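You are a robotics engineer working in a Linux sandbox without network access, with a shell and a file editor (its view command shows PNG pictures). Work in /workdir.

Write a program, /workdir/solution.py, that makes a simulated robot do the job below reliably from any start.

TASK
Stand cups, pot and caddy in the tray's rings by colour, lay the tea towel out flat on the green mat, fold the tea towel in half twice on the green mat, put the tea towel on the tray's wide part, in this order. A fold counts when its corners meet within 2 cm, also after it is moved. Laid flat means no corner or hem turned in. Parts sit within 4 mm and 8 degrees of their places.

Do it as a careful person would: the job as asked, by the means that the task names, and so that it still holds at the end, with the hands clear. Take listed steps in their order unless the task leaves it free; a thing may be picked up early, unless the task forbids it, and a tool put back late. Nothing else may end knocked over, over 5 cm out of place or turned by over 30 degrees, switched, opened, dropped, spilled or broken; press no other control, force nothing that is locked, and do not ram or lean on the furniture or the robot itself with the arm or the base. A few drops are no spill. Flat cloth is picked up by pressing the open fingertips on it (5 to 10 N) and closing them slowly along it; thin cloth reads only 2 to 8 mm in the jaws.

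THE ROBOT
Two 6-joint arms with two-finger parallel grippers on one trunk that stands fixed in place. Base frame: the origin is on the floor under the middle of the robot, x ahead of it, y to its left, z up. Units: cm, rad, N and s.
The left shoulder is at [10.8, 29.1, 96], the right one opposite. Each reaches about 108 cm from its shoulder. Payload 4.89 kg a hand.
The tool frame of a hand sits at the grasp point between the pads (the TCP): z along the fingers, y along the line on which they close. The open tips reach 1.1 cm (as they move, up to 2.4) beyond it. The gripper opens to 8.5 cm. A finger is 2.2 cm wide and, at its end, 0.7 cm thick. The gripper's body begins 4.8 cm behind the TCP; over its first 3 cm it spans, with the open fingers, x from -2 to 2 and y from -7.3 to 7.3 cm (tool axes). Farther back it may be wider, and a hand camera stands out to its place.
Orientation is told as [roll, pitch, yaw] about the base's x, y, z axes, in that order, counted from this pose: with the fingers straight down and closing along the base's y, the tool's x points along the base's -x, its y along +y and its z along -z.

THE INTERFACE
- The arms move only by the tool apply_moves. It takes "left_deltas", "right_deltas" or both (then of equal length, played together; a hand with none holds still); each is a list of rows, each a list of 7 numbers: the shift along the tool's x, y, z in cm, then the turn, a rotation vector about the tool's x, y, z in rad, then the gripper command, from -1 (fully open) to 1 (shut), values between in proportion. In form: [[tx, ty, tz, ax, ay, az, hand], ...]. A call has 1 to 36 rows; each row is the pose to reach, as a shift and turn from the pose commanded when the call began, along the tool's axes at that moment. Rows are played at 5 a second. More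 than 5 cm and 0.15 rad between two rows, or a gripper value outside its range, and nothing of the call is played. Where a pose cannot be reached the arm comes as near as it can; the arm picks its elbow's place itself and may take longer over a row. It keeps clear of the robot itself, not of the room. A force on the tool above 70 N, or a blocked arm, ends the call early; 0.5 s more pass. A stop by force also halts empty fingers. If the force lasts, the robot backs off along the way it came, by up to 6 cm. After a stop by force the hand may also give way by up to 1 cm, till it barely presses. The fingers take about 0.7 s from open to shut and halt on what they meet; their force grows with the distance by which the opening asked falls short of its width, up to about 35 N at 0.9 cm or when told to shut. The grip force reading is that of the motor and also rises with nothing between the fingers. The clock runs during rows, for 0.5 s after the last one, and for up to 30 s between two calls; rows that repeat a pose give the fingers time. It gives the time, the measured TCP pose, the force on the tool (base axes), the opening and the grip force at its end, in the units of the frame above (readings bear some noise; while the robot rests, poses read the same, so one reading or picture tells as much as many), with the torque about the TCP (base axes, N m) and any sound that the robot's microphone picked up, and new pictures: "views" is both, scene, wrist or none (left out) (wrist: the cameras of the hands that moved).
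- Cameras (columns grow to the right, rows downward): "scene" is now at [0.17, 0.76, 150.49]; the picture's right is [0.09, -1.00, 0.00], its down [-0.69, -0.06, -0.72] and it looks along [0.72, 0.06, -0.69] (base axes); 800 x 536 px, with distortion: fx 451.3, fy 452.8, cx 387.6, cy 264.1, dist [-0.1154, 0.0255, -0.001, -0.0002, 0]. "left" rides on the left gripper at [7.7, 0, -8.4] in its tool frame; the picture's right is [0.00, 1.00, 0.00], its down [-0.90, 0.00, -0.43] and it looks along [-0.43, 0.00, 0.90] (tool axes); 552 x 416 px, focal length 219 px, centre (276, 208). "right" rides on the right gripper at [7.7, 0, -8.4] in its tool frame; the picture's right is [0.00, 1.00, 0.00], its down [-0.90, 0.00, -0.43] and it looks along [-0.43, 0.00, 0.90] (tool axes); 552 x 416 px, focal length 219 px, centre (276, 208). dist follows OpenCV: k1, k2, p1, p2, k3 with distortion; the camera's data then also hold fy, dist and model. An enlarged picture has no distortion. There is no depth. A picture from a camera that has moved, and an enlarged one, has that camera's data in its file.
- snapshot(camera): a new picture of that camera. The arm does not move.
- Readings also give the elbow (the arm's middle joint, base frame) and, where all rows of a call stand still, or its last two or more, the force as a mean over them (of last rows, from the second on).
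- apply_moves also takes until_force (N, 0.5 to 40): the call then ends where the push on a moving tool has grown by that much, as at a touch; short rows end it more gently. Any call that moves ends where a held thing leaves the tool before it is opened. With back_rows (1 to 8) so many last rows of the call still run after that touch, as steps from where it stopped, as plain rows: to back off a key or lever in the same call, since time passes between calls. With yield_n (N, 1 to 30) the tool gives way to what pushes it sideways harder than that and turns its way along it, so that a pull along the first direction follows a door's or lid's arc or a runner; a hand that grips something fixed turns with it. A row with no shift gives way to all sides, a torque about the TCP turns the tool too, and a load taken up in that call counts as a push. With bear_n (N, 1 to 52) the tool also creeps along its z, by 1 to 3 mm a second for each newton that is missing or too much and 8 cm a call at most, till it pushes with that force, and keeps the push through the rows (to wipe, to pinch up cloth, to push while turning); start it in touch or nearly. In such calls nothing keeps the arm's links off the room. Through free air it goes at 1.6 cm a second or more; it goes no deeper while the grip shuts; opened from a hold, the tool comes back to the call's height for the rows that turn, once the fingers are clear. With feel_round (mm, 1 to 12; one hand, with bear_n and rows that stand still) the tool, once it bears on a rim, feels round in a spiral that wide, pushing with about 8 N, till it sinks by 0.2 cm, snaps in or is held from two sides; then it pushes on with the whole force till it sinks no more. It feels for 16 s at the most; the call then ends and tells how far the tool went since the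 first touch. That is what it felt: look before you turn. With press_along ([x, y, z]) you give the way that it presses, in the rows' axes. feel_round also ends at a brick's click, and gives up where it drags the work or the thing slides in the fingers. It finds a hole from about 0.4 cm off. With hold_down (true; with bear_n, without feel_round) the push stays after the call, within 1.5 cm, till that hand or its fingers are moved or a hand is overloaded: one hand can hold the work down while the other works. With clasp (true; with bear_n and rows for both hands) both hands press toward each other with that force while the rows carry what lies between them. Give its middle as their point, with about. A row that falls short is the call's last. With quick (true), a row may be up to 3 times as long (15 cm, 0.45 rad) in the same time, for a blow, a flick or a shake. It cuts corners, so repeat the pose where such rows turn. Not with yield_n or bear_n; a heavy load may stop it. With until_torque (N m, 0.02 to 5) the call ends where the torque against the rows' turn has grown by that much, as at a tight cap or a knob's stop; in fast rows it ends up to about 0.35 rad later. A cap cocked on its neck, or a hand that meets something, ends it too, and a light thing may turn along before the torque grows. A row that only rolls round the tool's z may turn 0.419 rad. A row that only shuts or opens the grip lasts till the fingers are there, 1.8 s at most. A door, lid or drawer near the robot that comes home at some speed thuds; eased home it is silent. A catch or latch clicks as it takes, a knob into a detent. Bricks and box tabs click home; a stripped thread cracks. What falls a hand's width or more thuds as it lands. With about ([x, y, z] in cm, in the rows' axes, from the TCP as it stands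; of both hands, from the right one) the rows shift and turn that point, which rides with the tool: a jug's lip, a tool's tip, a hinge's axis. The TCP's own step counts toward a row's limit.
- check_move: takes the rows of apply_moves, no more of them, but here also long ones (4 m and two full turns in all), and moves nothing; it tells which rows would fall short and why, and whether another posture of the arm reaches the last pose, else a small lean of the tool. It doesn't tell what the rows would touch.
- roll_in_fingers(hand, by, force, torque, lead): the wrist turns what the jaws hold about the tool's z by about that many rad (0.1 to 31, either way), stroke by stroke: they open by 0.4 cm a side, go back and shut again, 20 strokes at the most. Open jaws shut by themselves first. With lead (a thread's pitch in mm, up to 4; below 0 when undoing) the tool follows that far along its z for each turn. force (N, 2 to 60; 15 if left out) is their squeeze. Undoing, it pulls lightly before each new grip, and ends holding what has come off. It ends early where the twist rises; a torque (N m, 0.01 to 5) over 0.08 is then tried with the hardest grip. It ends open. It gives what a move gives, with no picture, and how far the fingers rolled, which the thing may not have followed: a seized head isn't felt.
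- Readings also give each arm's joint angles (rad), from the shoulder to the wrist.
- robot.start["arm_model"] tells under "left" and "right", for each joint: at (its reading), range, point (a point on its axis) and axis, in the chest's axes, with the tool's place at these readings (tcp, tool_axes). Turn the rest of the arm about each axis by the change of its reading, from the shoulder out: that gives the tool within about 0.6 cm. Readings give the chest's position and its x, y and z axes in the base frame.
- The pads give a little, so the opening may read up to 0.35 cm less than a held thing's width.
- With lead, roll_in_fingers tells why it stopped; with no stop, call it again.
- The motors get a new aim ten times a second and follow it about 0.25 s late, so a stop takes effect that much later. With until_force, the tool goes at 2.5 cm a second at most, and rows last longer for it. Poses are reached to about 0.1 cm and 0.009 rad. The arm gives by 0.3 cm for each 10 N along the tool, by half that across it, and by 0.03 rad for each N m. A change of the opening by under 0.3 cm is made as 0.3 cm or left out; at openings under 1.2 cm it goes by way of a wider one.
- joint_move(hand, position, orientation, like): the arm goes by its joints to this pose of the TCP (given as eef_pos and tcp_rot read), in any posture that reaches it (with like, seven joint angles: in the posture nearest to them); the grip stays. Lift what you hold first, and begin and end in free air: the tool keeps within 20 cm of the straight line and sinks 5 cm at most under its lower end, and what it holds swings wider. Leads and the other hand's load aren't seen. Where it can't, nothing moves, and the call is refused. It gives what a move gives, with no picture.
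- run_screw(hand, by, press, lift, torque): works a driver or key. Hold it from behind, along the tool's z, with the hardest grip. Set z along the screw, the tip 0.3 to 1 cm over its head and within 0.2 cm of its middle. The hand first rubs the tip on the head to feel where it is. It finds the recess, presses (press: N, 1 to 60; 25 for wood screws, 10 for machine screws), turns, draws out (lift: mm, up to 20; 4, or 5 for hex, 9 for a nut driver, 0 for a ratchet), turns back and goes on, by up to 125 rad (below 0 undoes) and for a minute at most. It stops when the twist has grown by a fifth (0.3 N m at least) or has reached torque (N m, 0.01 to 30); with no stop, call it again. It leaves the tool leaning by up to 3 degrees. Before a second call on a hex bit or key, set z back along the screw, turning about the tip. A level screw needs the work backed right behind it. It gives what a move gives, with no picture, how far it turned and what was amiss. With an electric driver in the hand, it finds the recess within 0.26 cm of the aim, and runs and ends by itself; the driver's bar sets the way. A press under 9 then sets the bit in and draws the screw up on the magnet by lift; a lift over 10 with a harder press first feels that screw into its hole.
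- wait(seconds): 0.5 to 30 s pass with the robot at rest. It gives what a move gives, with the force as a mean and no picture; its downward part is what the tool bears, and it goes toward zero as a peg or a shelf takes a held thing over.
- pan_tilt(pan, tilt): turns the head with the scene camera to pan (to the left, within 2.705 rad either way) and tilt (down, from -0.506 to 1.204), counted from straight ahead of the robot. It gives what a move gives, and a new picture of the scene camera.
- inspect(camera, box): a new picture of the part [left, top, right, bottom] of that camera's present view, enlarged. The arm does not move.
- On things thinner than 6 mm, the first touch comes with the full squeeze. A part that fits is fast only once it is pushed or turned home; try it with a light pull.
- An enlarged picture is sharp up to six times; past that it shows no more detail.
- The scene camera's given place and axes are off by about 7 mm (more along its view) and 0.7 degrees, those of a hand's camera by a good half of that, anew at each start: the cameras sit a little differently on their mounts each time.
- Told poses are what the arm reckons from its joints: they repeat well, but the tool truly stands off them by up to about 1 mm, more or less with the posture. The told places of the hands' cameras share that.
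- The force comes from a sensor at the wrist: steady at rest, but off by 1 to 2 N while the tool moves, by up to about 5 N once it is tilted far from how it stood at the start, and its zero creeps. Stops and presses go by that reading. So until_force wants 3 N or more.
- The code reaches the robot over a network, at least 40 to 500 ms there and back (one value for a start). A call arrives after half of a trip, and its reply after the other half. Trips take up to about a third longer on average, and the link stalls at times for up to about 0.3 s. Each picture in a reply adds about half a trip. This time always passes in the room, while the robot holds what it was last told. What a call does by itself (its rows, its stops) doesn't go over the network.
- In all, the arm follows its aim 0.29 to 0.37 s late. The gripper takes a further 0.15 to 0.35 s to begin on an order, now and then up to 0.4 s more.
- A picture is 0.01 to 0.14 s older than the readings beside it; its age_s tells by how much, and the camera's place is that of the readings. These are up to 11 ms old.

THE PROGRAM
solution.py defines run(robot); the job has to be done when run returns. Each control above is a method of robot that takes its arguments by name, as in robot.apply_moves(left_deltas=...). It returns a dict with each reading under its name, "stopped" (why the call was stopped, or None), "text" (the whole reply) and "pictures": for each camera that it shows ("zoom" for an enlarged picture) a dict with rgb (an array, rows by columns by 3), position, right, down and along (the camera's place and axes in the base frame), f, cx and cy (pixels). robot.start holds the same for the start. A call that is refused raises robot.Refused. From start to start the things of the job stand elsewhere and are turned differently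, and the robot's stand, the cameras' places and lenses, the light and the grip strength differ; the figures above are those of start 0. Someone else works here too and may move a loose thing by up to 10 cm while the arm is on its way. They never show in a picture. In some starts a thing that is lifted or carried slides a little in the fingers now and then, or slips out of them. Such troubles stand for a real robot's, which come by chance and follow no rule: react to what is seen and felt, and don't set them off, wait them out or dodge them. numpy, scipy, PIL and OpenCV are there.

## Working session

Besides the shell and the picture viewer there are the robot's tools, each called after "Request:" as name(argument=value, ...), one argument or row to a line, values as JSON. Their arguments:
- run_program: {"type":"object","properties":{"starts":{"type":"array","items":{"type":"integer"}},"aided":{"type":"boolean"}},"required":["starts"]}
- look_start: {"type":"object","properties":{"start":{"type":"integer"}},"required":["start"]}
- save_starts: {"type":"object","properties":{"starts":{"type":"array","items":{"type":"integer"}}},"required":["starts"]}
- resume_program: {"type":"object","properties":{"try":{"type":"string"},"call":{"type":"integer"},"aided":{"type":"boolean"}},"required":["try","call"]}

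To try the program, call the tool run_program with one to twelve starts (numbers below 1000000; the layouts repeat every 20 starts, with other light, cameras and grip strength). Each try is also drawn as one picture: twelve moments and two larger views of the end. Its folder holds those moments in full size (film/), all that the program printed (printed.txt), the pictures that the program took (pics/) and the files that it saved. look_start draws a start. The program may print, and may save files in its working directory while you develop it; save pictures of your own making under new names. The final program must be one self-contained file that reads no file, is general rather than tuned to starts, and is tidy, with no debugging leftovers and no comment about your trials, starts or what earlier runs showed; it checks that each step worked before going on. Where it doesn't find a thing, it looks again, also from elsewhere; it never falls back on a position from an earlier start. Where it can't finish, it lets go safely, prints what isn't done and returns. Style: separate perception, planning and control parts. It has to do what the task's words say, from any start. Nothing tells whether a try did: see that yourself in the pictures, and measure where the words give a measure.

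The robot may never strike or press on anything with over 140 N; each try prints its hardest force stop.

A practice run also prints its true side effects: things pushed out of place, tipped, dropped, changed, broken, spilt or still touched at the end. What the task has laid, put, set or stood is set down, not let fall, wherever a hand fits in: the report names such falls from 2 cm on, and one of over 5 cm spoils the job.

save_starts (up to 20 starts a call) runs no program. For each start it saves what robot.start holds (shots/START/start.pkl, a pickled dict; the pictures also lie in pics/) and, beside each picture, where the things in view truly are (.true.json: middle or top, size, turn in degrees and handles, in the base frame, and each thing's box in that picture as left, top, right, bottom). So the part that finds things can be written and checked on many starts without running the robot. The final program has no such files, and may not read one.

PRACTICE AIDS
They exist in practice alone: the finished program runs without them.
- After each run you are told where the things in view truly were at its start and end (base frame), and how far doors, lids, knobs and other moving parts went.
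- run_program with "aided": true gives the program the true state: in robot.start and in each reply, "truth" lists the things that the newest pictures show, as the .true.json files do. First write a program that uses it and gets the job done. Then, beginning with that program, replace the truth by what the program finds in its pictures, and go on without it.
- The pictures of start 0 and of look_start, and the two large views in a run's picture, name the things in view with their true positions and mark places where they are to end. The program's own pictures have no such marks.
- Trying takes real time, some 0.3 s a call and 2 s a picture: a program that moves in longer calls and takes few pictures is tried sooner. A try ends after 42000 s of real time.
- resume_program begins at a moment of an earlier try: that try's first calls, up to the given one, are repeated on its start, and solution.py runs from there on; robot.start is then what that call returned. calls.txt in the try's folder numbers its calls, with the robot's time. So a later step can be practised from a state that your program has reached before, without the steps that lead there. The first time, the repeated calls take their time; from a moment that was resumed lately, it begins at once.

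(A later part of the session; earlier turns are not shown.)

```bash
cd /workdir; cat exp/dev.py; echo ------; cat exp/zl.py; echo ------; cat exp/z3.py
```

```text
# ---------------- development wrapper (not part of the final program) ----------------
import time as _time, pickle as _pickle, traceback as _tb, builtins as _b, os as _os
np.set_printoptions(precision=2, suppress=True, linewidth=200)
_LOG = open('log.txt', 'a'); _b.print('WALL', _time.strftime('%H:%M:%S'), file=_LOG); _T0 = _time.time(); TRUTH = {}; CAP = [6500]
START = int(_os.getcwd().split('start')[-1].split('_')[0]) if 'start' in _os.getcwd() else -1
def log(*a): _b.print(*a, file=_LOG, flush=True)
def print(*a): log('PRINT', *a); _b.print(*a)
class _Spy:
    def __init__(s, robot):
        s.r = robot; s.start = robot.start; s.Refused = robot.Refused; s.n = 0; s.pics = 0; s.note(robot.start)
    def note(s, reply):
        t = reply.get('truth')
        if t:
            TRUTH['all'] = t
            for x in t: TRUTH[x['name']] = x
    def __getattr__(s, name):
        def call(**kw):
            if _time.time() - _T0 > CAP[0]: raise RuntimeError('dev time cap')
            s.n += 1; r = getattr(s.r, name)(**kw); s.note(r)
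            if name in ('snapshot', 'inspect'):
                s.pics += 1; t = TRUTH.get('tea towel', {})
                log(f"{s.n:3d} pic {kw['camera']}", 'towel', t.get('own_corners'), t.get('lies_open'), t.get('top_z'))
            else:
                hs = [h for h in HANDS if h + '_deltas' in kw]
                n = len(kw[hs[0] + '_deltas']) if hs else 0
                log(f"{s.n:3d} real {_time.time()-_T0:4.0f} t {r['time']:5.1f} n{n}", *[f"{h[0]} {r[h+'_eef_pos']} {np.array(r[h+'_tcp_rot'])} F{r[h+'_ft_force']} w{r[h+'_width']} g{r[h+'_gripper_force']}" for h in hs],
                    (r['stopped'] or '')[:70], *[x[:150] for x in r['text'].split('\n') if 'reach' in x or 'short' in x or 'sound' in x])
            return r
        return call
def _traced(name, show):
    f = globals().get(name)
    if f is None: return
    def g(*a, **k):
        r = f(*a, **k)
        try: log('   >', name, show(r, *a))
        except Exception as e: log('   >', name, 'show failed', e)
        return r
    globals()[name] = g
_NM = {'cup': 'small tea cup', 'pot': 'sugar pot', 'caddy': 'tea caddy'}
def _err(t):
    c = [x for x in TRUTH.get('all', []) if x['name'] == _NM[t.kind.name]]
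    if not c: return ''
    x = min(c, key=lambda x: distance(x['centre'][:2], t.foot[:2]))
    return f"err {t.foot - np.r_[x['centre'][:2], x['foot_top_z'][0]]} tilt {x['tilt']}"
def _terr(t):
    x = TRUTH.get('tea tray')
    return x and f"err {t.centre - x['centre'][:2]} {math.degrees(wrap(t.yaw - math.radians(x['yaw']))):.1f}"
_depth = [0]
_traced('touch_table', lambda r, *a: r)
_traced('calibrate_mount', lambda r, *a: (r[0], r[1].centre, round(r[2], 2)))
_traced('survey_tea_set', lambda r, *a: [(t.kind.name, t.foot, round(t.score, 2), _err(t)) for t in r.things])
_traced('refine_tray', lambda r, *a: (r[0].centre, round(r[1], 2), _terr(r[0])))
_traced('plan_carry', lambda r, *a: r)
_rt = refine_thing
def refine_thing(views, *a, **k):
    r = _rt(views, *a, **k)
    if len(views) == 1: log('   > refine_thing', r.kind.name, r.foot, 'from', a[0].foot, round(r.score, 2), _err(r))
    return r
_P = lambda ps: ps and {h: p and (p.spot, 'yaw', round(p.pose.yaw, 2), 'lean', p.pose.lean, 'op', p.opening) for h, p in ps.items()}
_traced('plan_spread', lambda r, *a: (_P(r[0]), r[1]))
_traced('plan_lift', lambda r, *a: r and _P({r[0]: r[1]}))
_traced('plan_fetch', lambda r, *a: _P({'left': r}))
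_traced('plan_crease', lambda r, *a: _P(r))
_traced('plan_slide', lambda r, *a: {h: [p.position[:2] for p in v] for h, v in r.items()})
_traced('pull_taut', lambda r, *a: r)
_traced('second_crease', lambda r, *a: (r[0], round(r[1], 2)))
_traced('plan_squaring', lambda r, *a: {h: [p.position[:2] for p in v] for h, v in r.items()})
_N = [0]
def tc(): return np.array(TRUTH['tea towel']['own_corners'])[:, :2]
def _spread():
    if 'tea towel' not in TRUTH: return ''
    c = tc()
    return f"SPREAD {np.round([distance(c[i], c[j]) for i, j in ((0, 1), (2, 3), (0, 3), (1, 2), (0, 2), (1, 3))], 1)}"
def draw_towel(tw, k=1):
    im = np.clip(tw.top.rgb * tw.top.seen[..., None], 0, 255).astype(np.uint8).copy(); tips = tw.tips() if len(tw.outline) else []
    P = lambda p: tuple(int(round(v)) for v in ((p - tw.top.low) / tw.CELL)[::-1])
    for t in tips:
        c = (255, 0, 0) if t.likeness > .6 else (255, 160, 0)
        cv2.line(im, P(t.place), P(t.place + 3 * t.along), c, 1)
    if 'tea towel' in TRUTH:
        for c in tc(): cv2.circle(im, P(c), 2, (255, 0, 255), 1)
    im = np.ascontiguousarray(im[::-1, ::-1]); H, W = im.shape[:2]
    for t in tips:
        x, y = P(t.place - 2 * unit(t.along + t.across)); cv2.putText(im, f"{t.likeness:.2f}".replace('0.', '.'), (W - x - 14, H - y + 4), 0, 0.4, (255, 255, 255))
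    _N[0] += 1; cv2.putText(im, f"{START}/{_N[0]}", (4, 14), 0, 0.5, (255, 255, 0)); cv2.imwrite(f'top{_N[0]:02d}.png', im[:, :, ::-1])
    r = tw.quadrangle if len(tw.outline) and tw.area > 200 else None
    return f"top{_N[0]} area {tw.area:.0f} " + (f"{r.point(0, 0)} d{r.depths} b{r.breadths} skew {r.skew:.1f} dir {math.degrees(angle_of(r.point(0, 1) - r.point(0, -1))):.0f} mf {r.misfit(tw.outline):.1f} " if r else '') + _spread()
_traced('look_at_mat', lambda r, *a: draw_towel(r))
_traced('look_at_wide_part', lambda r, *a: draw_towel(r))
def _staged(name):
    f = globals().get(name)
    if f is None: return
    def g(*a, **k):
        log('STAGE', name, 'after call', a[0].robot.n)
        if name == 'fold_onto_tray': _keep(a[0], a[1], tea_set=_pack(a[2]))
        return f(*a, **k)
    globals()[name] = g
for _n in 'fold_onto_tray fetch_towel spread_out slide_into_place open_further fold_first fold_second tow_onto_tray free_hands seat_tea_set withdraw'.split(): _staged(_n)
def _pack(ts): return dict(tray=ts.tray.__dict__, kinds=[k.name for k in ts.kinds], things=[(t.kind.name, t.foot) for t in ts.things], spots=ts.towel_spots)
def _unpack(d):
    K = {k.name: k for k in KINDS}
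    return TeaSet(Tray(**d['tray']), [K[n] for n in d['kinds']], [Thing(K[n], f) for n, f in d['things']], d['spots'])
def _keep(rig, table, **more):
    _pickle.dump(dict(start={k: v for k, v in rig.robot.start.items() if k in ('arm_model', 'chest position', 'pictures')}, mounts=rig.mounts, whites=rig.whites, z=table.z, mat=table.mat.__dict__, **more), open('state.pkl', 'wb'))
def _restore(robot, folder):
    st = _pickle.load(open(f'/workdir/runs/{folder}/state.pkl', 'rb'))
    robot.start = dict(robot.start, **st['start']); rig = Rig(robot); rig.mounts, rig.whites = st['mounts'], st['whites']
    rig.asked = {h: (0.0 if rig.opening(h) < 1.5 else rig.opening(h)) for h in HANDS}
    return rig, Table(st['z'], Rectangle(**st['mat'])), st
#EXTRA#
_run = run
def run(robot):
    try: _run(_Spy(robot))
    except BaseException:
        log(_tb.format_exc()); _b.print('DEV-EXC', _tb.format_exc().splitlines()[-1]); raise SystemExit(1)
    log('END real', round(_time.time() - _T0))
------
# helpers for face-grip experiments
def tc3(): return np.array(TRUTH['tea towel']['own_corners'])
def snap(rig, tag, lo=None, hi=None, cam='scene'):
    c = tc3() if 'tea towel' in TRUTH else np.array([[60, -28, 72.0]])
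    pts = np.array([lo, hi, (lo[0], hi[1], lo[2]), (hi[0], lo[1], hi[2])], float) if lo is not None else None
    rig.picture(cam, pts); log('SNAP', tag, tc3().tolist(), [rig.opening(h) for h in HANDS], [np.round(rig.tip(h), 1).tolist() for h in HANDS])
def level(hand, tip, opening, psi, theta=math.pi / 2):
    a = -SIDE[hand] * psi
    return Pose.placing(tip_reach(opening) * UP, np.array(tip, float), a - SIDE[hand] * math.pi / 2, theta * heading(a))
def chk(rig, paths):
    d = {h + '_deltas': [rig.row(rig.pose(h), p, 8.0) for p in ps] for h, ps in paths.items()}
    try: return rig.robot.r.check_move(**d)['text'][:400].replace('\n', ' / ')
    except rig.robot.Refused as e: return 'REFUSED ' + str(e)[:200]
def slide_half(rig, table, half, shift, inset, opening=8.0, press=5.0, pace=1.0):
    poses = {}
    for hand in HANDS:
        near, far = half.point(-1, SIDE[hand]), half.point(1, SIDE[hand]); way = unit(far - near)
        spot = near + (inset + opening / 2) * way - SIDE[hand] * 1.8 * left_of(way)
        poses[hand] = plan_pinch(rig.arms[hand], spot, -SIDE[hand] * left_of(way), table.z + 0.2, opening)[0].pose
    rig.preset(HANDS, opening); set_fingertips_down(rig, poses, table.clear_z)
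    rows = path_rows({h: [p.shifted(0.4 * UP), p.shifted(at_height(shift, 0.4))] for h, p in poses.items()}, pace)
    rig.play({h: [rig.pose(h)] * 4 + ps for h, ps in rows.items()}, bear_n=press)
    rig.rise(HANDS, table.clear_z)
_rise = Rig.rise
def rise(self, hands, z, pace=STEADY):
    for _ in range(3):
        try: return _rise(self, hands, z, pace)
        except Trouble as t:
            if 'held thing' not in str(t): raise
Rig.rise = rise
def jaw_pose(hand, lower_tip, opening, azimuth, theta):
    """pose with the lower (or, past vertical, the far) finger's inner tip edge at a place"""
    return Pose.placing(np.array([0.0, SIDE[hand] * LOW * opening / 2, tip_reach(opening)]), np.array(lower_tip, float), azimuth - SIDE[hand] * math.pi / 2, theta * heading(azimuth))
LOW = 1
if jaw_pose('left', (0, 0, 0), 8, 0, 1.5).position[2] < 0: LOW = -1
def play_jaws(rig, rows):
    """rows: {hand: [(pose, opening)]}"""
    d = {h + '_deltas': [rig.row(rig.pose(h), p, o) for p, o in r] for h, r in rows.items()}
    rig.reply = rig.call('apply_moves', **d)
    for h, r in rows.items(): rig.asked[h] = r[-1][1]
def hem_pose(hand, place, az, pitch, opening=0.0, finger=0):
    """finger: -1 lower/far, +1 upper/near, 0 middle"""
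    axes = turn([0, pitch, 0]) @ Pose(np.zeros(3), az - SIDE[hand] * math.pi / 2, math.pi / 2 * heading(az)).axes
    lean = unit(axes[:2, 2]) * math.acos(min(1.0, -axes[2, 2])); upright = turn(at_height(left_of(lean), 0.0)) @ axes
    near = -SIDE[hand] * math.pi / 2
    return Pose.placing(np.array([0.0, -finger * SIDE[hand] * LOW * opening / 2, tip_reach(opening)]), np.array(place, float), near + wrap(angle_of(-upright[:, 0]) - near), lean)
------
def pics(rig, tag, xe, scene=True):
    if scene: snap(rig, tag, (xe - 8, -30, 66), (xe + 26, 2, 80))
    snap(rig, tag + ' r', cam='right')
def run(robot):
    rig, table, st = _restore(robot, '026_start37'); xe = table.near_x - 3.0; Z = table.z
    rig.rise(HANDS, 84); ys = {'left': -4.6, 'right': -21.7}; az = -0.25; P0 = 0.25; O = 8.5
    def at(h, dx, z, o=O, p=P0): return hem_pose(h, (xe + dx, ys[h] + (dx > 0) * dx * math.tan(az), z), az, p, o, -1)
    rig.preset(HANDS, O)
    rig.move({h: [at(h, -8, Z + 5, p=1.3), at(h, -6.0, Z - 2.0, p=0.8), at(h, -1.8, Z - 7.3)] for h in HANDS}, STEADY)
    rig.move({h: [at(h, 2.1, Z - 7.4), at(h, 2.1, Z - 6.2), at(h, -0.4, Z - 3.3), at(h, -2.0, Z - 1.5)] for h in HANDS}, 0.7)
    play_jaws(rig, {h: [(at(h, -2.0 - 1.2 * s, Z - 1.5 + 2.0 * s, O * (1 - s), P0 + 0.1 * s), O * (1 - s)) for s in [*np.linspace(0.1, 1, 10), 1, 1, 1]] for h in HANDS})
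    pics(rig, 'shut', xe, False)
    def tp(h, x, z, p, o=0.0, f=0): return hem_pose(h, (x, ys[h], Z + z), az, p, o, f)
    c = tc3(); near = c[np.argsort(c[:, 0])[:2]]; g = rig.tip('right')[0] - near[:, 0].mean()
    xf = table.near_x + 2.0 + 14.7; x0 = xf - 29.4 + g
    rig.move({h: [tp(h, x0 + 0.4, 3.0, 0.75)] for h in HANDS}, 1.0)
    paths = {h: [rig.pose(h), rig.pose(h).shifted([0, SIDE[h] * 2.5, 0])] for h in HANDS}
    rig.play(path_rows(paths, 0.15), until_force=3.0)
    pics(rig, 'taut', xe, False)
    ys = {h: rig.tip(h)[1] - SIDE[h] * 0.25 for h in HANDS}
    c = tc3(); far = c[np.argsort(c[:, 0])[2:]]; xf = far[:, 0].mean(); xc = xf - 14.7; L = 14.7 - g
    log('g', g, 'xf', xf, ys)
    rig.move({h: [tp(h, xc - 0.58 * L, 0.58 * L, 1.0), tp(h, xc, 0.95 * L, 1.55)] for h in HANDS}, 1.5)
    pics(rig, 'apex', xe)
    P1 = 2.15
    while not rig.arms['left'].reaches(tp('left', xf - g - 0.6, 1.9, P1), 0.7): P1 -= 0.03
    log('P1', P1)
    rig.move({h: [tp(h, xc + 0.6 * L, 0.6 * L, 1.9), tp(h, xf - g - 0.6, 1.9, P1)] for h in HANDS}, 1.2)
    pics(rig, 'down', xe)
    xt = xf - g - 0.6
    play_jaws(rig, {h: [(tp(h, xt, 2.0, P1 + (1.57 - P1) * s, o, 1), o) for s, o in ((0, 1.3), (0, 1.3), (0, 1.3), (0.1, 1.8), (0.25, 2.4), (0.45, 3.0), (0.65, 3.6), (0.85, 4.2), (1, 4.5), (1, 4.5))] for h in HANDS})
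    pics(rig, 'open', xe)
    rig.move({h: [tp(h, xf - 1.8, 1.5, 1.57, 4.5, 1), tp(h, xf - 0.3, 1.1, 1.57, 4.5, 1), tp(h, xf - 0.3, 0.5, 1.57, 4.5, 1)] for h in HANDS}, 0.35); pics(rig, 'dab', xe, False)
    rig.rise(HANDS, table.clear_z)
    look_at_mat(rig, table); log('PACKET', tc3().tolist(), _spread()); snap(rig, 'end', (xe - 2, -30, 72), (xe + 26, 2, 74))
```

```bash
cd /workdir; cat exp/y5.py; echo -----
```

```text
# ears, fold 2 retry, tow variants
CAP[0] = 6600; ORDER = [22, 24, 26, 29, 35, 47, 51, 53, 56, 23, 37, 32]
V = ORDER.index(START) if START in ORDER else 0
TOWS = [('long', 6.75), ('long', 8.4), ('straddle', 5.0), ('long', 6.75), ('long', 5.2), ('straddle', 8.0)]
NTOW = [0]; SNAP = [None]
log('VARIANT', V)
def tlog(tag): log('TOWEL', tag, {k: v for k, v in TRUTH['tea towel'].items() if k not in ('name', 'box', 'own_corners')})
def tc3(): return np.array(TRUTH['tea towel']['own_corners'])

@dataclass
class Ear:
    number: int
    corner: np.ndarray
    inward: np.ndarray
    depth: float
    @property
    def tip(self): return self.corner + 2 * self.depth * self.inward

def find_ears(towel):
    outline, ears = towel.quadrangle, []
    for number, (corner, following) in enumerate(outline.sides):
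        normals = np.array([heading(angle_of(following - corner) + a) for a in np.linspace(0.35, 1.22, 30)])
        depths = ((towel.outline - corner) @ normals.T).min(axis=0)
        ears.append(Ear(number, corner, normals[np.argmax(depths)], depths.max()))
    return ears

def open_outline(towel, table, leeway):
    if towel.area < 0.95 * TOWEL_AREA: return None
    outline = towel.quadrangle
    away = np.linalg.norm(towel.outline[:, None] - outline.corners, axis=2).min(axis=1) > 7.0
    lacking = max(TOWEL_WIDTH - outline.depths.min(), TOWEL_LENGTH - outline.breadths.min(), np.abs(outline.margin(towel.outline[away])).max())
    handy = (unit(outline.point(0, 1) - outline.point(0, -1))[1] > 0.94 and outline.point(0, 0)[0] < flat_middle(table)[0] + 6.0)
    return outline if lacking < leeway and handy else None

def ear_pinch(rig, table, ear, centre, opening):
    ridge = left_of(ear.inward); far = 3.0 * (ear.number in (1, 2))
    opts = [(*plan_pinch(rig.arms[h], centre - far * ear.inward, ridge, table.z, opening, ridge), h) for h in HANDS]
    pinch, cost, hand = min(opts, key=lambda o: o[1] + 0.1 * (o[2] == 'left'))
    if pinch is None: raise Trouble('ear out of reach')
    lean = np.linalg.norm(pinch.pose.lean)
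    aside = max(FINGER_HALF_WIDTH * math.cos(lean) - 0.1 / max(math.tan(lean), 1e-3), 0.0)
    pose = pinch.pose.shifted(at_height(aside * unit(pinch.pose.lean) + far * ear.inward, 0.0))
    if hand == 'left': rig.park(['right'])
    log('   ear pinch', hand, pose.position, round(pose.yaw, 2), pose.lean)
    return hand, pose

def scoop(rig, table, ear, start=0.6):
    n, d = ear.inward, ear.depth
    hand, pose = ear_pinch(rig, table, ear, ear.tip + (start - 3.5) * n, 7.0)
    rig.preset([hand], 7.0); set_fingertips_down(rig, {hand: pose}, table.clear_z)
    rig.play({hand: [rig.pose(hand)] * 7}, bear_n=2.5)
    base = rig.pose(hand)
    rig.go(hand, *[base.shifted(at_height(-s * n, h)) for s, h in ((start + 0.4, 0.22), (start + 0.4 + 0.85 * d, 0.2 + 0.8 * d), (start + 0.4 + 1.4 * d, 0.2 + 0.8 * d), (start + 0.4 + 2.1 * d, 0.05))], pace=0.3)
    rig.rise([hand], table.clear_z)

def plough(rig, table, ear):
    n = ear.inward
    hand, pose = ear_pinch(rig, table, ear, ear.tip + 2.0 * n, 1.4)
    rig.preset([hand], 1.4); set_fingertips_down(rig, {hand: pose}, table.clear_z)
    rig.sweep_jaws([hand], min(2 * ear.depth + 3.4, 8.4), 4.0, -n)
    rig.rise([hand], table.clear_z)

def rub(rig, table, ear, off):
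    n = ear.inward
    hand, pose = ear_pinch(rig, table, ear, ear.tip + (0.75 - off + 3.9) * n, 7.8)
    rig.preset([hand], 7.8); set_fingertips_down(rig, {hand: pose}, table.clear_z)
    rig.sweep_jaws([hand], max(7.8 - 2 * ear.depth - 0.7, 2.4), 4.0, -n)
    rig.picture(hand); log('   mid rub', tc3().tolist())
    rig.sweep_jaws([hand], 7.8, 4.0, -n)
    rig.rise([hand], table.clear_z)

def strip(rig, table, towel, ear):
    outline, overhang = towel.quadrangle, 1.5 * ear.depth + 2.2
    slides = {}
    for hand, corner in (('left', outline.corners[3]), ('right', outline.corners[0])):
        spot = corner + (overhang + 2.5) * AHEAD - SIDE[hand] * 3.5 * LEFTWARD
        slides[hand] = plan_stroke(rig.arms[hand], spot, (table.near_x - 2.9 - overhang - corner[0]) * AHEAD, table.z)
    slide_cloth(rig, slides, table.clear_z)
    towel = look_at_mat(rig, table); log('   over edge', tc3().tolist())
    slide_into_place(rig, table, towel, AHEAD, 9.0)

def treat_ear(rig, table, towel, ear, count):
    c = tc3(); k = np.argmin(np.linalg.norm(c[:, :2] - ear.corner, axis=1)); top = c[k, 2] > 72.3
    near = ear.number in (0, 3)
    if top: seq = [('scoop', 0.6), ('plough', 0), ('scoop', 0.3), ('scoop', 1.0)] if V % 3 else [('plough', 0), ('scoop', 0.6), ('scoop', 0.3), ('scoop', 1.0)]
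    else: seq = [('rub', 0.25), ('rub', 0.55), ('rub', -0.05)] + ([('strip', 0), ('strip', 0)] if near else [('rub', 0.85)])
    if not top and near and V % 2: seq = [('strip', 0), ('strip', 0), ('rub', 0.25), ('rub', 0.55), ('rub', -0.05)]
    if count >= len(seq): return False
    name, arg = seq[count]
    log('EAR', ear.number, 'try', count, name, arg, 'd %.2f' % ear.depth, 'n', ear.inward, 'true z', c[k, 2], 'tip err along/across', np.round([(ear.tip - c[k, :2]) @ ear.inward, (ear.tip - c[k, :2]) @ left_of(ear.inward)], 2))
    rig.picture('right', at_height(ear.tip + square_of_shifts(4.0, 8.0)[:, :2], table.z))
    if name == 'scoop': scoop(rig, table, ear, arg)
    elif name == 'plough': plough(rig, table, ear)
    elif name == 'rub': rub(rig, table, ear, arg)
    else: strip(rig, table, towel, ear)
    return True

def lay_flat(rig, table, tea_set):
    SNAP[0] = False
    misses, ways, slides, pulls, tries = Misses(), [], [], 0, [0] * 4
    for _ in range(70):
        try:
            towel = look_at_mat(rig, table)
            outline = open_outline(towel, table, 0.9 if len(ways) < 8 else 1.3)
            if outline:
                ears = find_ears(towel); log('   depths', np.round([e.depth for e in ears], 2), tc3()[:, 2])
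                done = False
                for e in ears:
                    if 0.7 < e.depth < 3.6:
                        tries[e.number] += 1
                        if treat_ear(rig, table, towel, e, tries[e.number] - 1): done = True; break
                if done: slides = [AHEAD, -AHEAD] if outline.point(0, 0)[0] < flat_middle(table)[0] else [-AHEAD, AHEAD]; continue
                if max(e.depth for e in ears) > 2.6: outline = None
            if outline and (outline.skew < 0.6 or pulls == 4):
                SNAP[0] = True; log('FLAT', tc3().tolist()); tlog('flat')
                return outline
            if outline:
                pulls += 1
                slide_cloth(rig, plan_squaring(rig.arms, outline, table.z), table.clear_z, 0.25)
            elif towel.area < 120:
                fetch_towel(rig, table, tea_set, misses)
            elif slides and towel.area > (0.7 if len(slides) == 3 else 0.87) * TOWEL_AREA:
                slide_into_place(rig, table, towel, slides.pop(0), 6.5)
            else:
                slides, pulls, tries = [], 0, [0] * 4
                ways.append(open_further(rig, table, towel, misses, ways))
                slides = [] if ways[-1] is None else [-ways[-1], ways[-1], -ways[-1]]
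            misses = Misses()
        except Trouble as trouble:
            print(f"Looking again: {trouble}.")
            free_hands(rig, table)
    raise Trouble("the towel could not be laid flat")

def snap(rig, tag):
    tips = [rig.tip(h) for h in HANDS if rig.asked[h] == 0.0] or [rig.tip('left')]
    pts = np.array([t + d for t in tips for d in ((10, 12, 3), (-10, -12, 3))] + [at_height(t + d, 72.0) for t in tips for d in ((14, 14, 0), (-18, -20, 0))])
    rig.picture('scene', pts); log('SNAP', tag, tc3().tolist(), _spread(), [rig.opening(h) for h in HANDS], [np.round(t, 1).tolist() for t in tips])
def check_folded(towel, length, width, leeway):
    if towel.area < 0.7 * length * width: raise Trouble("the towel does not lie as it was folded")
    outline = towel.quadrangle; shorter, longer = sorted((outline.depths, outline.breadths), key=sum)
    if max(*(longer - length), *(shorter - width)) > leeway: raise Trouble("the folded towel's corners do not meet")
def lags():
    c = tc(); a, b = (c[0] - c[3])[0], (c[1] - c[2])[0]
    return np.array([a, b])
def pinch_both_layers(rig, table, towel):
    for n, share in enumerate((0.5, 0.8, 0.2)):
        (closed_end, open_end), offset = second_crease(towel); before = lags()
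        pinches = plan_crease(rig.arms, (closed_end, open_end + share * offset * AHEAD), table.z, 2)
        take_cloth(rig, pinches, table.clear_z)
        rig.picture('right'); snap(rig, 'pinch2')
        log('LAG before', before, 'after', lags(), 'w', [rig.opening(h) for h in HANDS])
        if n == 2 or np.abs(lags() - before).max() < 0.9 and all(0.3 < rig.opening(hand) < 0.9 for hand in HANDS): return pinches
        smooth_out(rig, HANDS, PINCH_OPENINGS[2], table.clear_z)
        towel = look_at_mat(rig, table); log('UNDONE', tc3().tolist(), lags())
        check_folded(towel, TOWEL_WIDTH, TOWEL_LENGTH / 2, 1.6)
def close_ups(rig, hand, z, yaw_out):
    c = at_height(tc().mean(axis=0), z)
    rig.picture(hand, c + square_of_shifts(5.0, 10.0)); log('CLOSE top', tc3().tolist())
    if yaw_out is not None:
        try:
            rig.go(hand, rig.arms[hand].viewpoint(c, 24.0, yaw_out, 0.55))
            rig.picture(hand, c + square_of_shifts(4.0, 8.0)); log('CLOSE side')
            rig.rise([hand], z + 25)
        except Trouble as t: log('no side view', t)
_f2 = fold_second
def fold_second(rig, table, towel):
    log('HALF', tc3().tolist()); tlog('half')
    r = _f2(rig, table, towel); log('PACKET', tc3().tolist(), _spread()); tlog('packet')
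    close_ups(rig, 'right', table.z + 0.3, None)
    return r

def tow_onto_tray(rig, table, tea_set, packet):
    kind, opening = TOWS[(V + 3 * NTOW[0] + NTOW[0] // 2) % 6]; NTOW[0] += 1
    log('STAGE tow_onto_tray after call', rig.robot.n); log('TOWVAR', kind, opening)
    way, half = unit(packet.point(0, 1) - packet.point(0, -1)), packet.breadths.mean() / 2
    if kind == 'long':
        lead = half - 2.2; start = packet.point(0, 0) + lead * way
        pinch, _ = plan_pinch(rig.arms["left"], start, way, table.z + 0.3, opening); side = np.zeros(2)
    else:
        lead = half - opening + 0.8; start = packet.point(0, 0) + lead * way
        pinch, _ = plan_pinch(rig.arms["left"], start + opening / 2 * way, -left_of(way), table.z + 0.3, opening); side = way
    if pinch is None: raise Trouble("the folded towel is out of reach")
    rig.park(["right"]); sight_tray(rig, table, tea_set)
    take_cloth(rig, {"left": pinch}, table.clear_z, side); rig.picture('left'); snap(rig, 'towpinch')
    into = way_into(tea_set.tray); spare = opening / 2 * into * (kind != 'long')
    poses = [pinch.at(place + spare, z, bearing - angle_of(way)).shifted(-at_height(spare, 0.0))
             for place, z, bearing in towing_track(tea_set.tray, start, angle_of(way), lead)]
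    for part in (slice(None, -13), slice(-13, -6), slice(-6, None)):
        carry_cloth(rig, {"left": poses[part]}, 2.5); snap(rig, 'tow')
    smooth_out(rig, ["left"], opening, table.clear_z, into * (kind != 'long'))

_lw = look_at_wide_part
def look_at_wide_part(rig, tray):
    r = _lw(rig, tray); log('TRAY', tc3().tolist(), _spread(), tray.wide_part.centre, way_into(tray)); tlog('tray')
    close_ups(rig, 'left', tray.floor_z + 0.3, angle_of(way_into(tray)) + 0.5)
    return r
_ft = fold_onto_tray
def fold_onto_tray(rig, table, ts):
    while True:
        try: _ft(rig, table, ts); log('CYCLE DONE', _spread())
        except Trouble as t: log('CYCLE FAILED', t)
        if _time.time() - _T0 > CAP[0] - 2300: return
-----
```

```bash
cd /workdir; cut -c1-330 runs/031_start37/log.txt | head -70; grep -h -o "held thing[^|]*" runs/0*/log.txt | sort | uniq -c | head; grep -h "held thing" runs/027*/printed.txt runs/027*/log.txt | head -3 | cut -c1-400; cat tmp/sub.py; cat tmp/load.py
```

```text
WALL 20:16:54
  1 real   12 t 376.8 n4 l [60.26, -4.08, 84.06] [ 0.   -0.   -1.58] F[0.3, -0.2, -0.8] w8.0 g0.1 r [60.7, -22.26, 84.08] [0.   0.   1.56] F[-0.2, 0.5, -1.1] w7.96 g0.1 
  2 real   15 t 380.7 n15 l [53.28, -4.36, 69.13] [ 1.33 -0.06 -1.82] F[0.5, 1.7, 5.3] w8.46 g0.1 r [53.2, -21.5, 69.13] [-1.33  0.06  1.33] F[-2.5, -0.7, -0.1] w8.5 g0.0 
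  3 real   32 t 385.7 n20 l [53.09, -4.33, 74.86] [ 1.33 -0.07 -1.81] F[0.5, 2.0, 5.5] w8.46 g0.1 r [53.13, -21.39, 74.89] [-1.33  0.06  1.33] F[-2.1, -0.5, -0.8] w8.5 g0.0 
  4 real   49 t 389.3 n13 l [49.56, -4.02, 73.36] [ 1.23 -0.09 -1.81] F[1.0, 2.4, 5.8] w0.23 g9.8 r [49.61, -21.21, 73.33] [-1.24  0.08  1.34] F[-1.6, -0.6, -0.3] w0.27 g6.5 
  5 pic right towel [[48.5, -23.0, 73.8], [77.7, -24.1, 72.3], [78.4, -24.0, 72.3], [49.3, -22.9, 73.4]] 0.49 73.8
SNAP shut r [[48.5, -23.0, 73.8], [77.7, -24.1, 72.3], [78.4, -24.0, 72.3], [49.3, -22.9, 73.4]] [0.23, 0.27] [[51.7, -4.6, 72.6], [51.8, -21.8, 72.5]]
  6 real   66 t 392.2 n7 l [46.91, -3.97, 76.67] [ 0.84 -0.17 -1.75] F[0.0, 1.8, 3.0] w0.23 g9.4 r [46.81, -21.08, 76.68] [-0.83  0.17  1.39] F[-0.7, 0.0, -0.8] w0.27 g6.6 
  7 real   83 t 395.1 n19 l [46.87, -3.08, 76.69] [ 0.84 -0.17 -1.76] F[-0.2, -0.1, 3.1] w0.23 g9.4 r [46.83, -21.98, 76.67] [-0.83  0.17  1.39] F[-0.6, 1.9, -0.8] w0.27 g6.5 stopped in row 10 (right hand): the force on the tool changed by as mu
  8 pic right towel [[46.0, -23.8, 77.5], [73.8, -24.0, 72.3], [74.5, -23.9, 72.3], [46.5, -23.7, 76.9]] 0.48 77.5
SNAP taut r [[46.0, -23.8, 77.5], [73.8, -24.0, 72.3], [74.5, -23.9, 72.3], [46.5, -23.7, 76.9]] [0.23, 0.27] [[48.6, -3.7, 75.1], [48.5, -22.6, 75.1]]
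g 2.888486640844455 xf 74.15 {'left': np.float64(-3.924097926182959), 'right': np.float64(-22.31837521990591)}
  9 real  110 t 399.4 n14 l [59.42, -3.32, 85.61] [ 0.02 -0.25 -1.57] F[-0.1, 0.6, -2.0] w0.23 g9.8 r [59.45, -21.8, 85.63] [-0.02  0.25  1.56] F[-0.7, 1.1, -0.7] w0.27 g6.7 
 10 pic scene towel [[59.4, -23.6, 86.7], [73.8, -24.0, 72.3], [74.5, -23.9, 72.3], [59.3, -23.5, 86.0]] 0.28 86.7
SNAP apex [[59.4, -23.6, 86.7], [73.8, -24.0, 72.3], [74.5, -23.9, 72.3], [59.3, -23.5, 86.0]] [0.23, 0.27] [[59.5, -3.9, 83.3], [59.5, -22.4, 83.3]]
 11 pic right towel [[59.4, -23.6, 86.7], [73.8, -24.0, 72.3], [74.5, -23.9, 72.3], [59.3, -23.5, 86.0]] 0.28 86.7
SNAP apex r [[59.4, -23.6, 86.7], [73.8, -24.0, 72.3], [74.5, -23.9, 72.3], [59.3, -23.5, 86.0]] [0.23, 0.27] [[59.5, -3.9, 83.3], [59.5, -22.4, 83.3]]
P1 2.15
 12 real  145 t 404.6 n16 l [71.89, -3.33, 75.86] [-0.59 -0.21 -1.43] F[-0.1, -1.7, -2.6] w0.23 g9.2 r [71.87, -21.72, 75.87] [0.59 0.21 1.71] F[-1.4, 1.1, -0.3] w0.27 g5.9 
 13 pic scene towel [[72.4, -23.5, 76.6], [73.8, -24.0, 72.3], [74.5, -23.9, 72.3], [72.0, -23.4, 76.3]] 0.26 76.8
SNAP down [[72.4, -23.5, 76.6], [73.8, -24.0, 72.3], [74.5, -23.9, 72.3], [72.0, -23.4, 76.3]] [0.23, 0.27] [[70.6, -3.9, 73.9], [70.6, -22.3, 73.9]]
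 14 pic right towel [[72.4, -23.5, 76.7], [73.8, -24.0, 72.3], [74.5, -23.9, 72.3], [72.0, -23.4, 76.3]] 0.26 76.8
SNAP down r [[72.4, -23.5, 76.7], [73.8, -24.0, 72.3], [74.5, -23.9, 72.3], [72.0, -23.4, 76.3]] [0.23, 0.27] [[70.6, -3.9, 73.9], [70.6, -22.3, 73.9]]
 15 real  168 t 408.6 n10 l [68.39, -3.39, 76.21] [-0.   -0.25 -1.57] F[0.4, 0.2, -0.6] w4.52 g0.1 r [68.44, -21.76, 76.17] [0.   0.25 1.57] F[0.2, 1.1, -0.4] w4.49 g0.0 
 16 pic scene towel [[69.7, -21.8, 77.4], [73.8, -24.0, 72.3], [74.5, -23.9, 72.3], [69.8, -21.4, 77.2]] 0.26 77.4
SNAP open [[69.7, -21.8, 77.4], [73.8, -24.0, 72.3], [74.5, -23.9, 72.3], [69.8, -21.4, 77.2]] [4.52, 4.49] [[68.4, -3.9, 74.2], [68.4, -22.3, 74.1]]
 17 pic right towel [[69.7, -21.8, 77.4], [73.8, -24.0, 72.3], [74.5, -23.9, 72.3], [69.8, -21.4, 77.2]] 0.26 77.4
SNAP open r [[69.7, -21.8, 77.4], [73.8, -24.0, 72.3], [74.5, -23.9, 72.3], [69.8, -21.4, 77.2]] [4.52, 4.49] [[68.4, -3.9, 74.2], [68.4, -22.3, 74.1]]
 18 real  188 t 413.6 n15 l [71.63, -3.4, 74.66] [ 0.   -0.25 -1.58] F[0.3, 0.4, 2.8] w4.52 g0.2 r [71.6, -21.8, 74.76] [0.   0.25 1.57] F[-1.0, 0.3, 4.1] w4.52 g0.7 
 19 pic right towel [[73.7, -23.6, 74.1], [73.9, -24.0, 72.2], [74.5, -23.9, 72.1], [73.4, -23.4, 73.9]] 0.26 74.2
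SNAP dab r [[73.7, -23.6, 74.1], [73.9, -24.0, 72.2], [74.5, -23.9, 72.1], [73.4, -23.4, 73.9]] [4.52, 4.52] [[71.6, -3.9, 72.6], [71.6, -22.3, 72.7]]
 20 real  195 t 416.2 n6 l [71.63, -3.38, 84.92] [ 0.   -0.25 -1.58] F[-0.3, -0.2, -1.8] w4.52 g0.0 r [71.51, -21.78, 84.88] [-0.    0.25  1.57] F[-0.2, 0.6, -0.9] w4.49 g0.2 
 21 real  199 t 420.5 n16 l [62.92, 23.65, 96.08] [ 0.   0.  -0.6] F[-0.7, -0.1, -0.8] w4.52 g0.1 r [73.25, -25.31, 114.09] [0. 0. 0.] F[0.1, 0.6, -1.0] w4.49 g0.1 
 22 pic right towel [[74.4, -23.8, 72.5], [73.9, -24.0, 72.2], [74.5, -23.9, 72.2], [73.6, -23.6, 72.7]] 0.26 73.7
   > look_at_mat top1 area 329 [ 66.89 -12.96] d[14.94 14.67] b[21.71 21.89] skew 0.2 dir 90 mf 0.4 SPREAD [0.5 0.9 0.8 0.6 0.1 0.5]
PACKET [[74.4, -23.8, 72.5], [73.9, -24.0, 72.2], [74.5, -23.9, 72.2], [73.6, -23.6, 72.7]] SPREAD [0.5 0.9 0.8 0.6 0.1 0.5]
 23 pic scene towel [[74.4, -23.8, 72.5], [73.9, -24.0, 72.2], [74.5, -23.9, 72.2], [73.6, -23.6, 72.7]] 0.26 73.7
SNAP end [[74.4, -23.8, 72.5], [73.9, -24.0, 72.2], [74.5, -23.9, 72.2], [73.6, -23.6, 72.7]] [4.52, 4.49] [[62.9, 23.6, 94.0], [73.2, -25.3, 112.0]]
END real 200
      1 held thing left the tool l [60.12, 4.91, 101.1] Fz[0.7, 0.0, -0.4] w0.28 g28.6 r [60.12, -31.22, 101.1] Fz[0.3, 0.0, 0.6] w0.0 g16.8
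      1 held thing left the tool;  l [69.89, 4.59, 96.38] Fz[0.2, -0.1, -0.2] w0.0 g0.0 r [71.36, -33.88, 96.28] Fz[0.3, 0.4, -0.3] w0.2 g33.2
      1 held thing left the tool; l [57.15, 8.25, 100.89] Fz[-0.4, -0.5, 0.2] w0.0 g26.4 r [57.26, -34.68, 100.86] Fz[0.4, 0.1, 0.2] w0.19 g35.4
      1 held thing left the tool; l [71.16, 2.12, 103.83] Fz[-0.2, 0.2, 0.5] w0.0 g0.0 r [71.31, -31.76, 103.5] Fz[-0.4, 0.1, -0.7] w0.33 g34.9
      4 held thing left the tool; the comm
     14 held thing left the tool; the comma
     24 held thing left the tool; the comman
      3 held thing left the tool; the commanded pose is now the measured one
     25 held thing left the tool; the commanded pose is now the measured one.
      1 held thing left the tool; the commanded pose is now the measured one. Not done: stand cups, pot and caddy in their rings; spread the towel, fold it twice and put it on the tray; make sure that cups, pot and caddy still stand in their rings.
DEV-EXC <run_path>.Trouble: stopped in row 4 (right hand): the held thing left the tool; the commanded pose is now the measured one
 12 real  651 t 374.8 n6 l [60.31, -4.09, 79.83] [ 0.   -0.   -1.58] F[-1.2, 0.3, -1.0] w8.0 g0.1 r [60.7, -22.26, 79.79] [0.   0.   1.56] F[0.0, 0.3, -1.0] w7.96 g0.0 stopped in row 4 (right hand): the held thing left the tool; the comma
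<run_path>.Trouble: stopped in row 4 (right hand): the held thing left the tool; the commanded pose is now the measured one
def sub(p, *pairs):
    s=open(p).read()
    for a,b in pairs:
        assert s.count(a)==1, (p,a,s.count(a))
        s=s.replace(a,b)
    open(p,'w').write(s)
def cut(p, first, nxt, new=''):
    s=open(p).read(); i=s.index(first); j=s.index(nxt,i) if nxt else len(s)
    open(p,'w').write(s[:i]+new+s[j:])
import glob,pickle,json,time,sys,os
for f in sorted(glob.glob('/workdir/src/*.py')): exec(compile(open(f).read(),f,'exec'))
def thing(truth, name): return [t for t in truth if t['name'] == name]
def data(s): return pickle.load(open(f'/workdir/runs/006_start{s}/data.pkl','rb'))
def loadpic(f):
    p=json.load(open(f[:-4]+'.json')); p['rgb']=cv2.imread(f)[...,::-1].copy(); return p
def save(img,f='m'): cv2.imwrite(f'/workdir/tmp/{f}.png',np.clip(img,0,255).astype(np.uint8)[...,::-1])
def tile(ims,cols):
    h=max(i.shape[0] for i in ims); w=max(i.shape[1] for i in ims); rows=-(-len(ims)//cols)
    W=np.zeros((h*rows,w*cols,3),np.float32)
    for k,i in enumerate(ims): W[k//cols*h:k//cols*h+i.shape[0],k%cols*w:k%cols*w+i.shape[1]]=i
    return W
SS=(0,3,5,7,9,12,14,16)
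np.set_printoptions(precision=2,suppress=True,linewidth=160)
```

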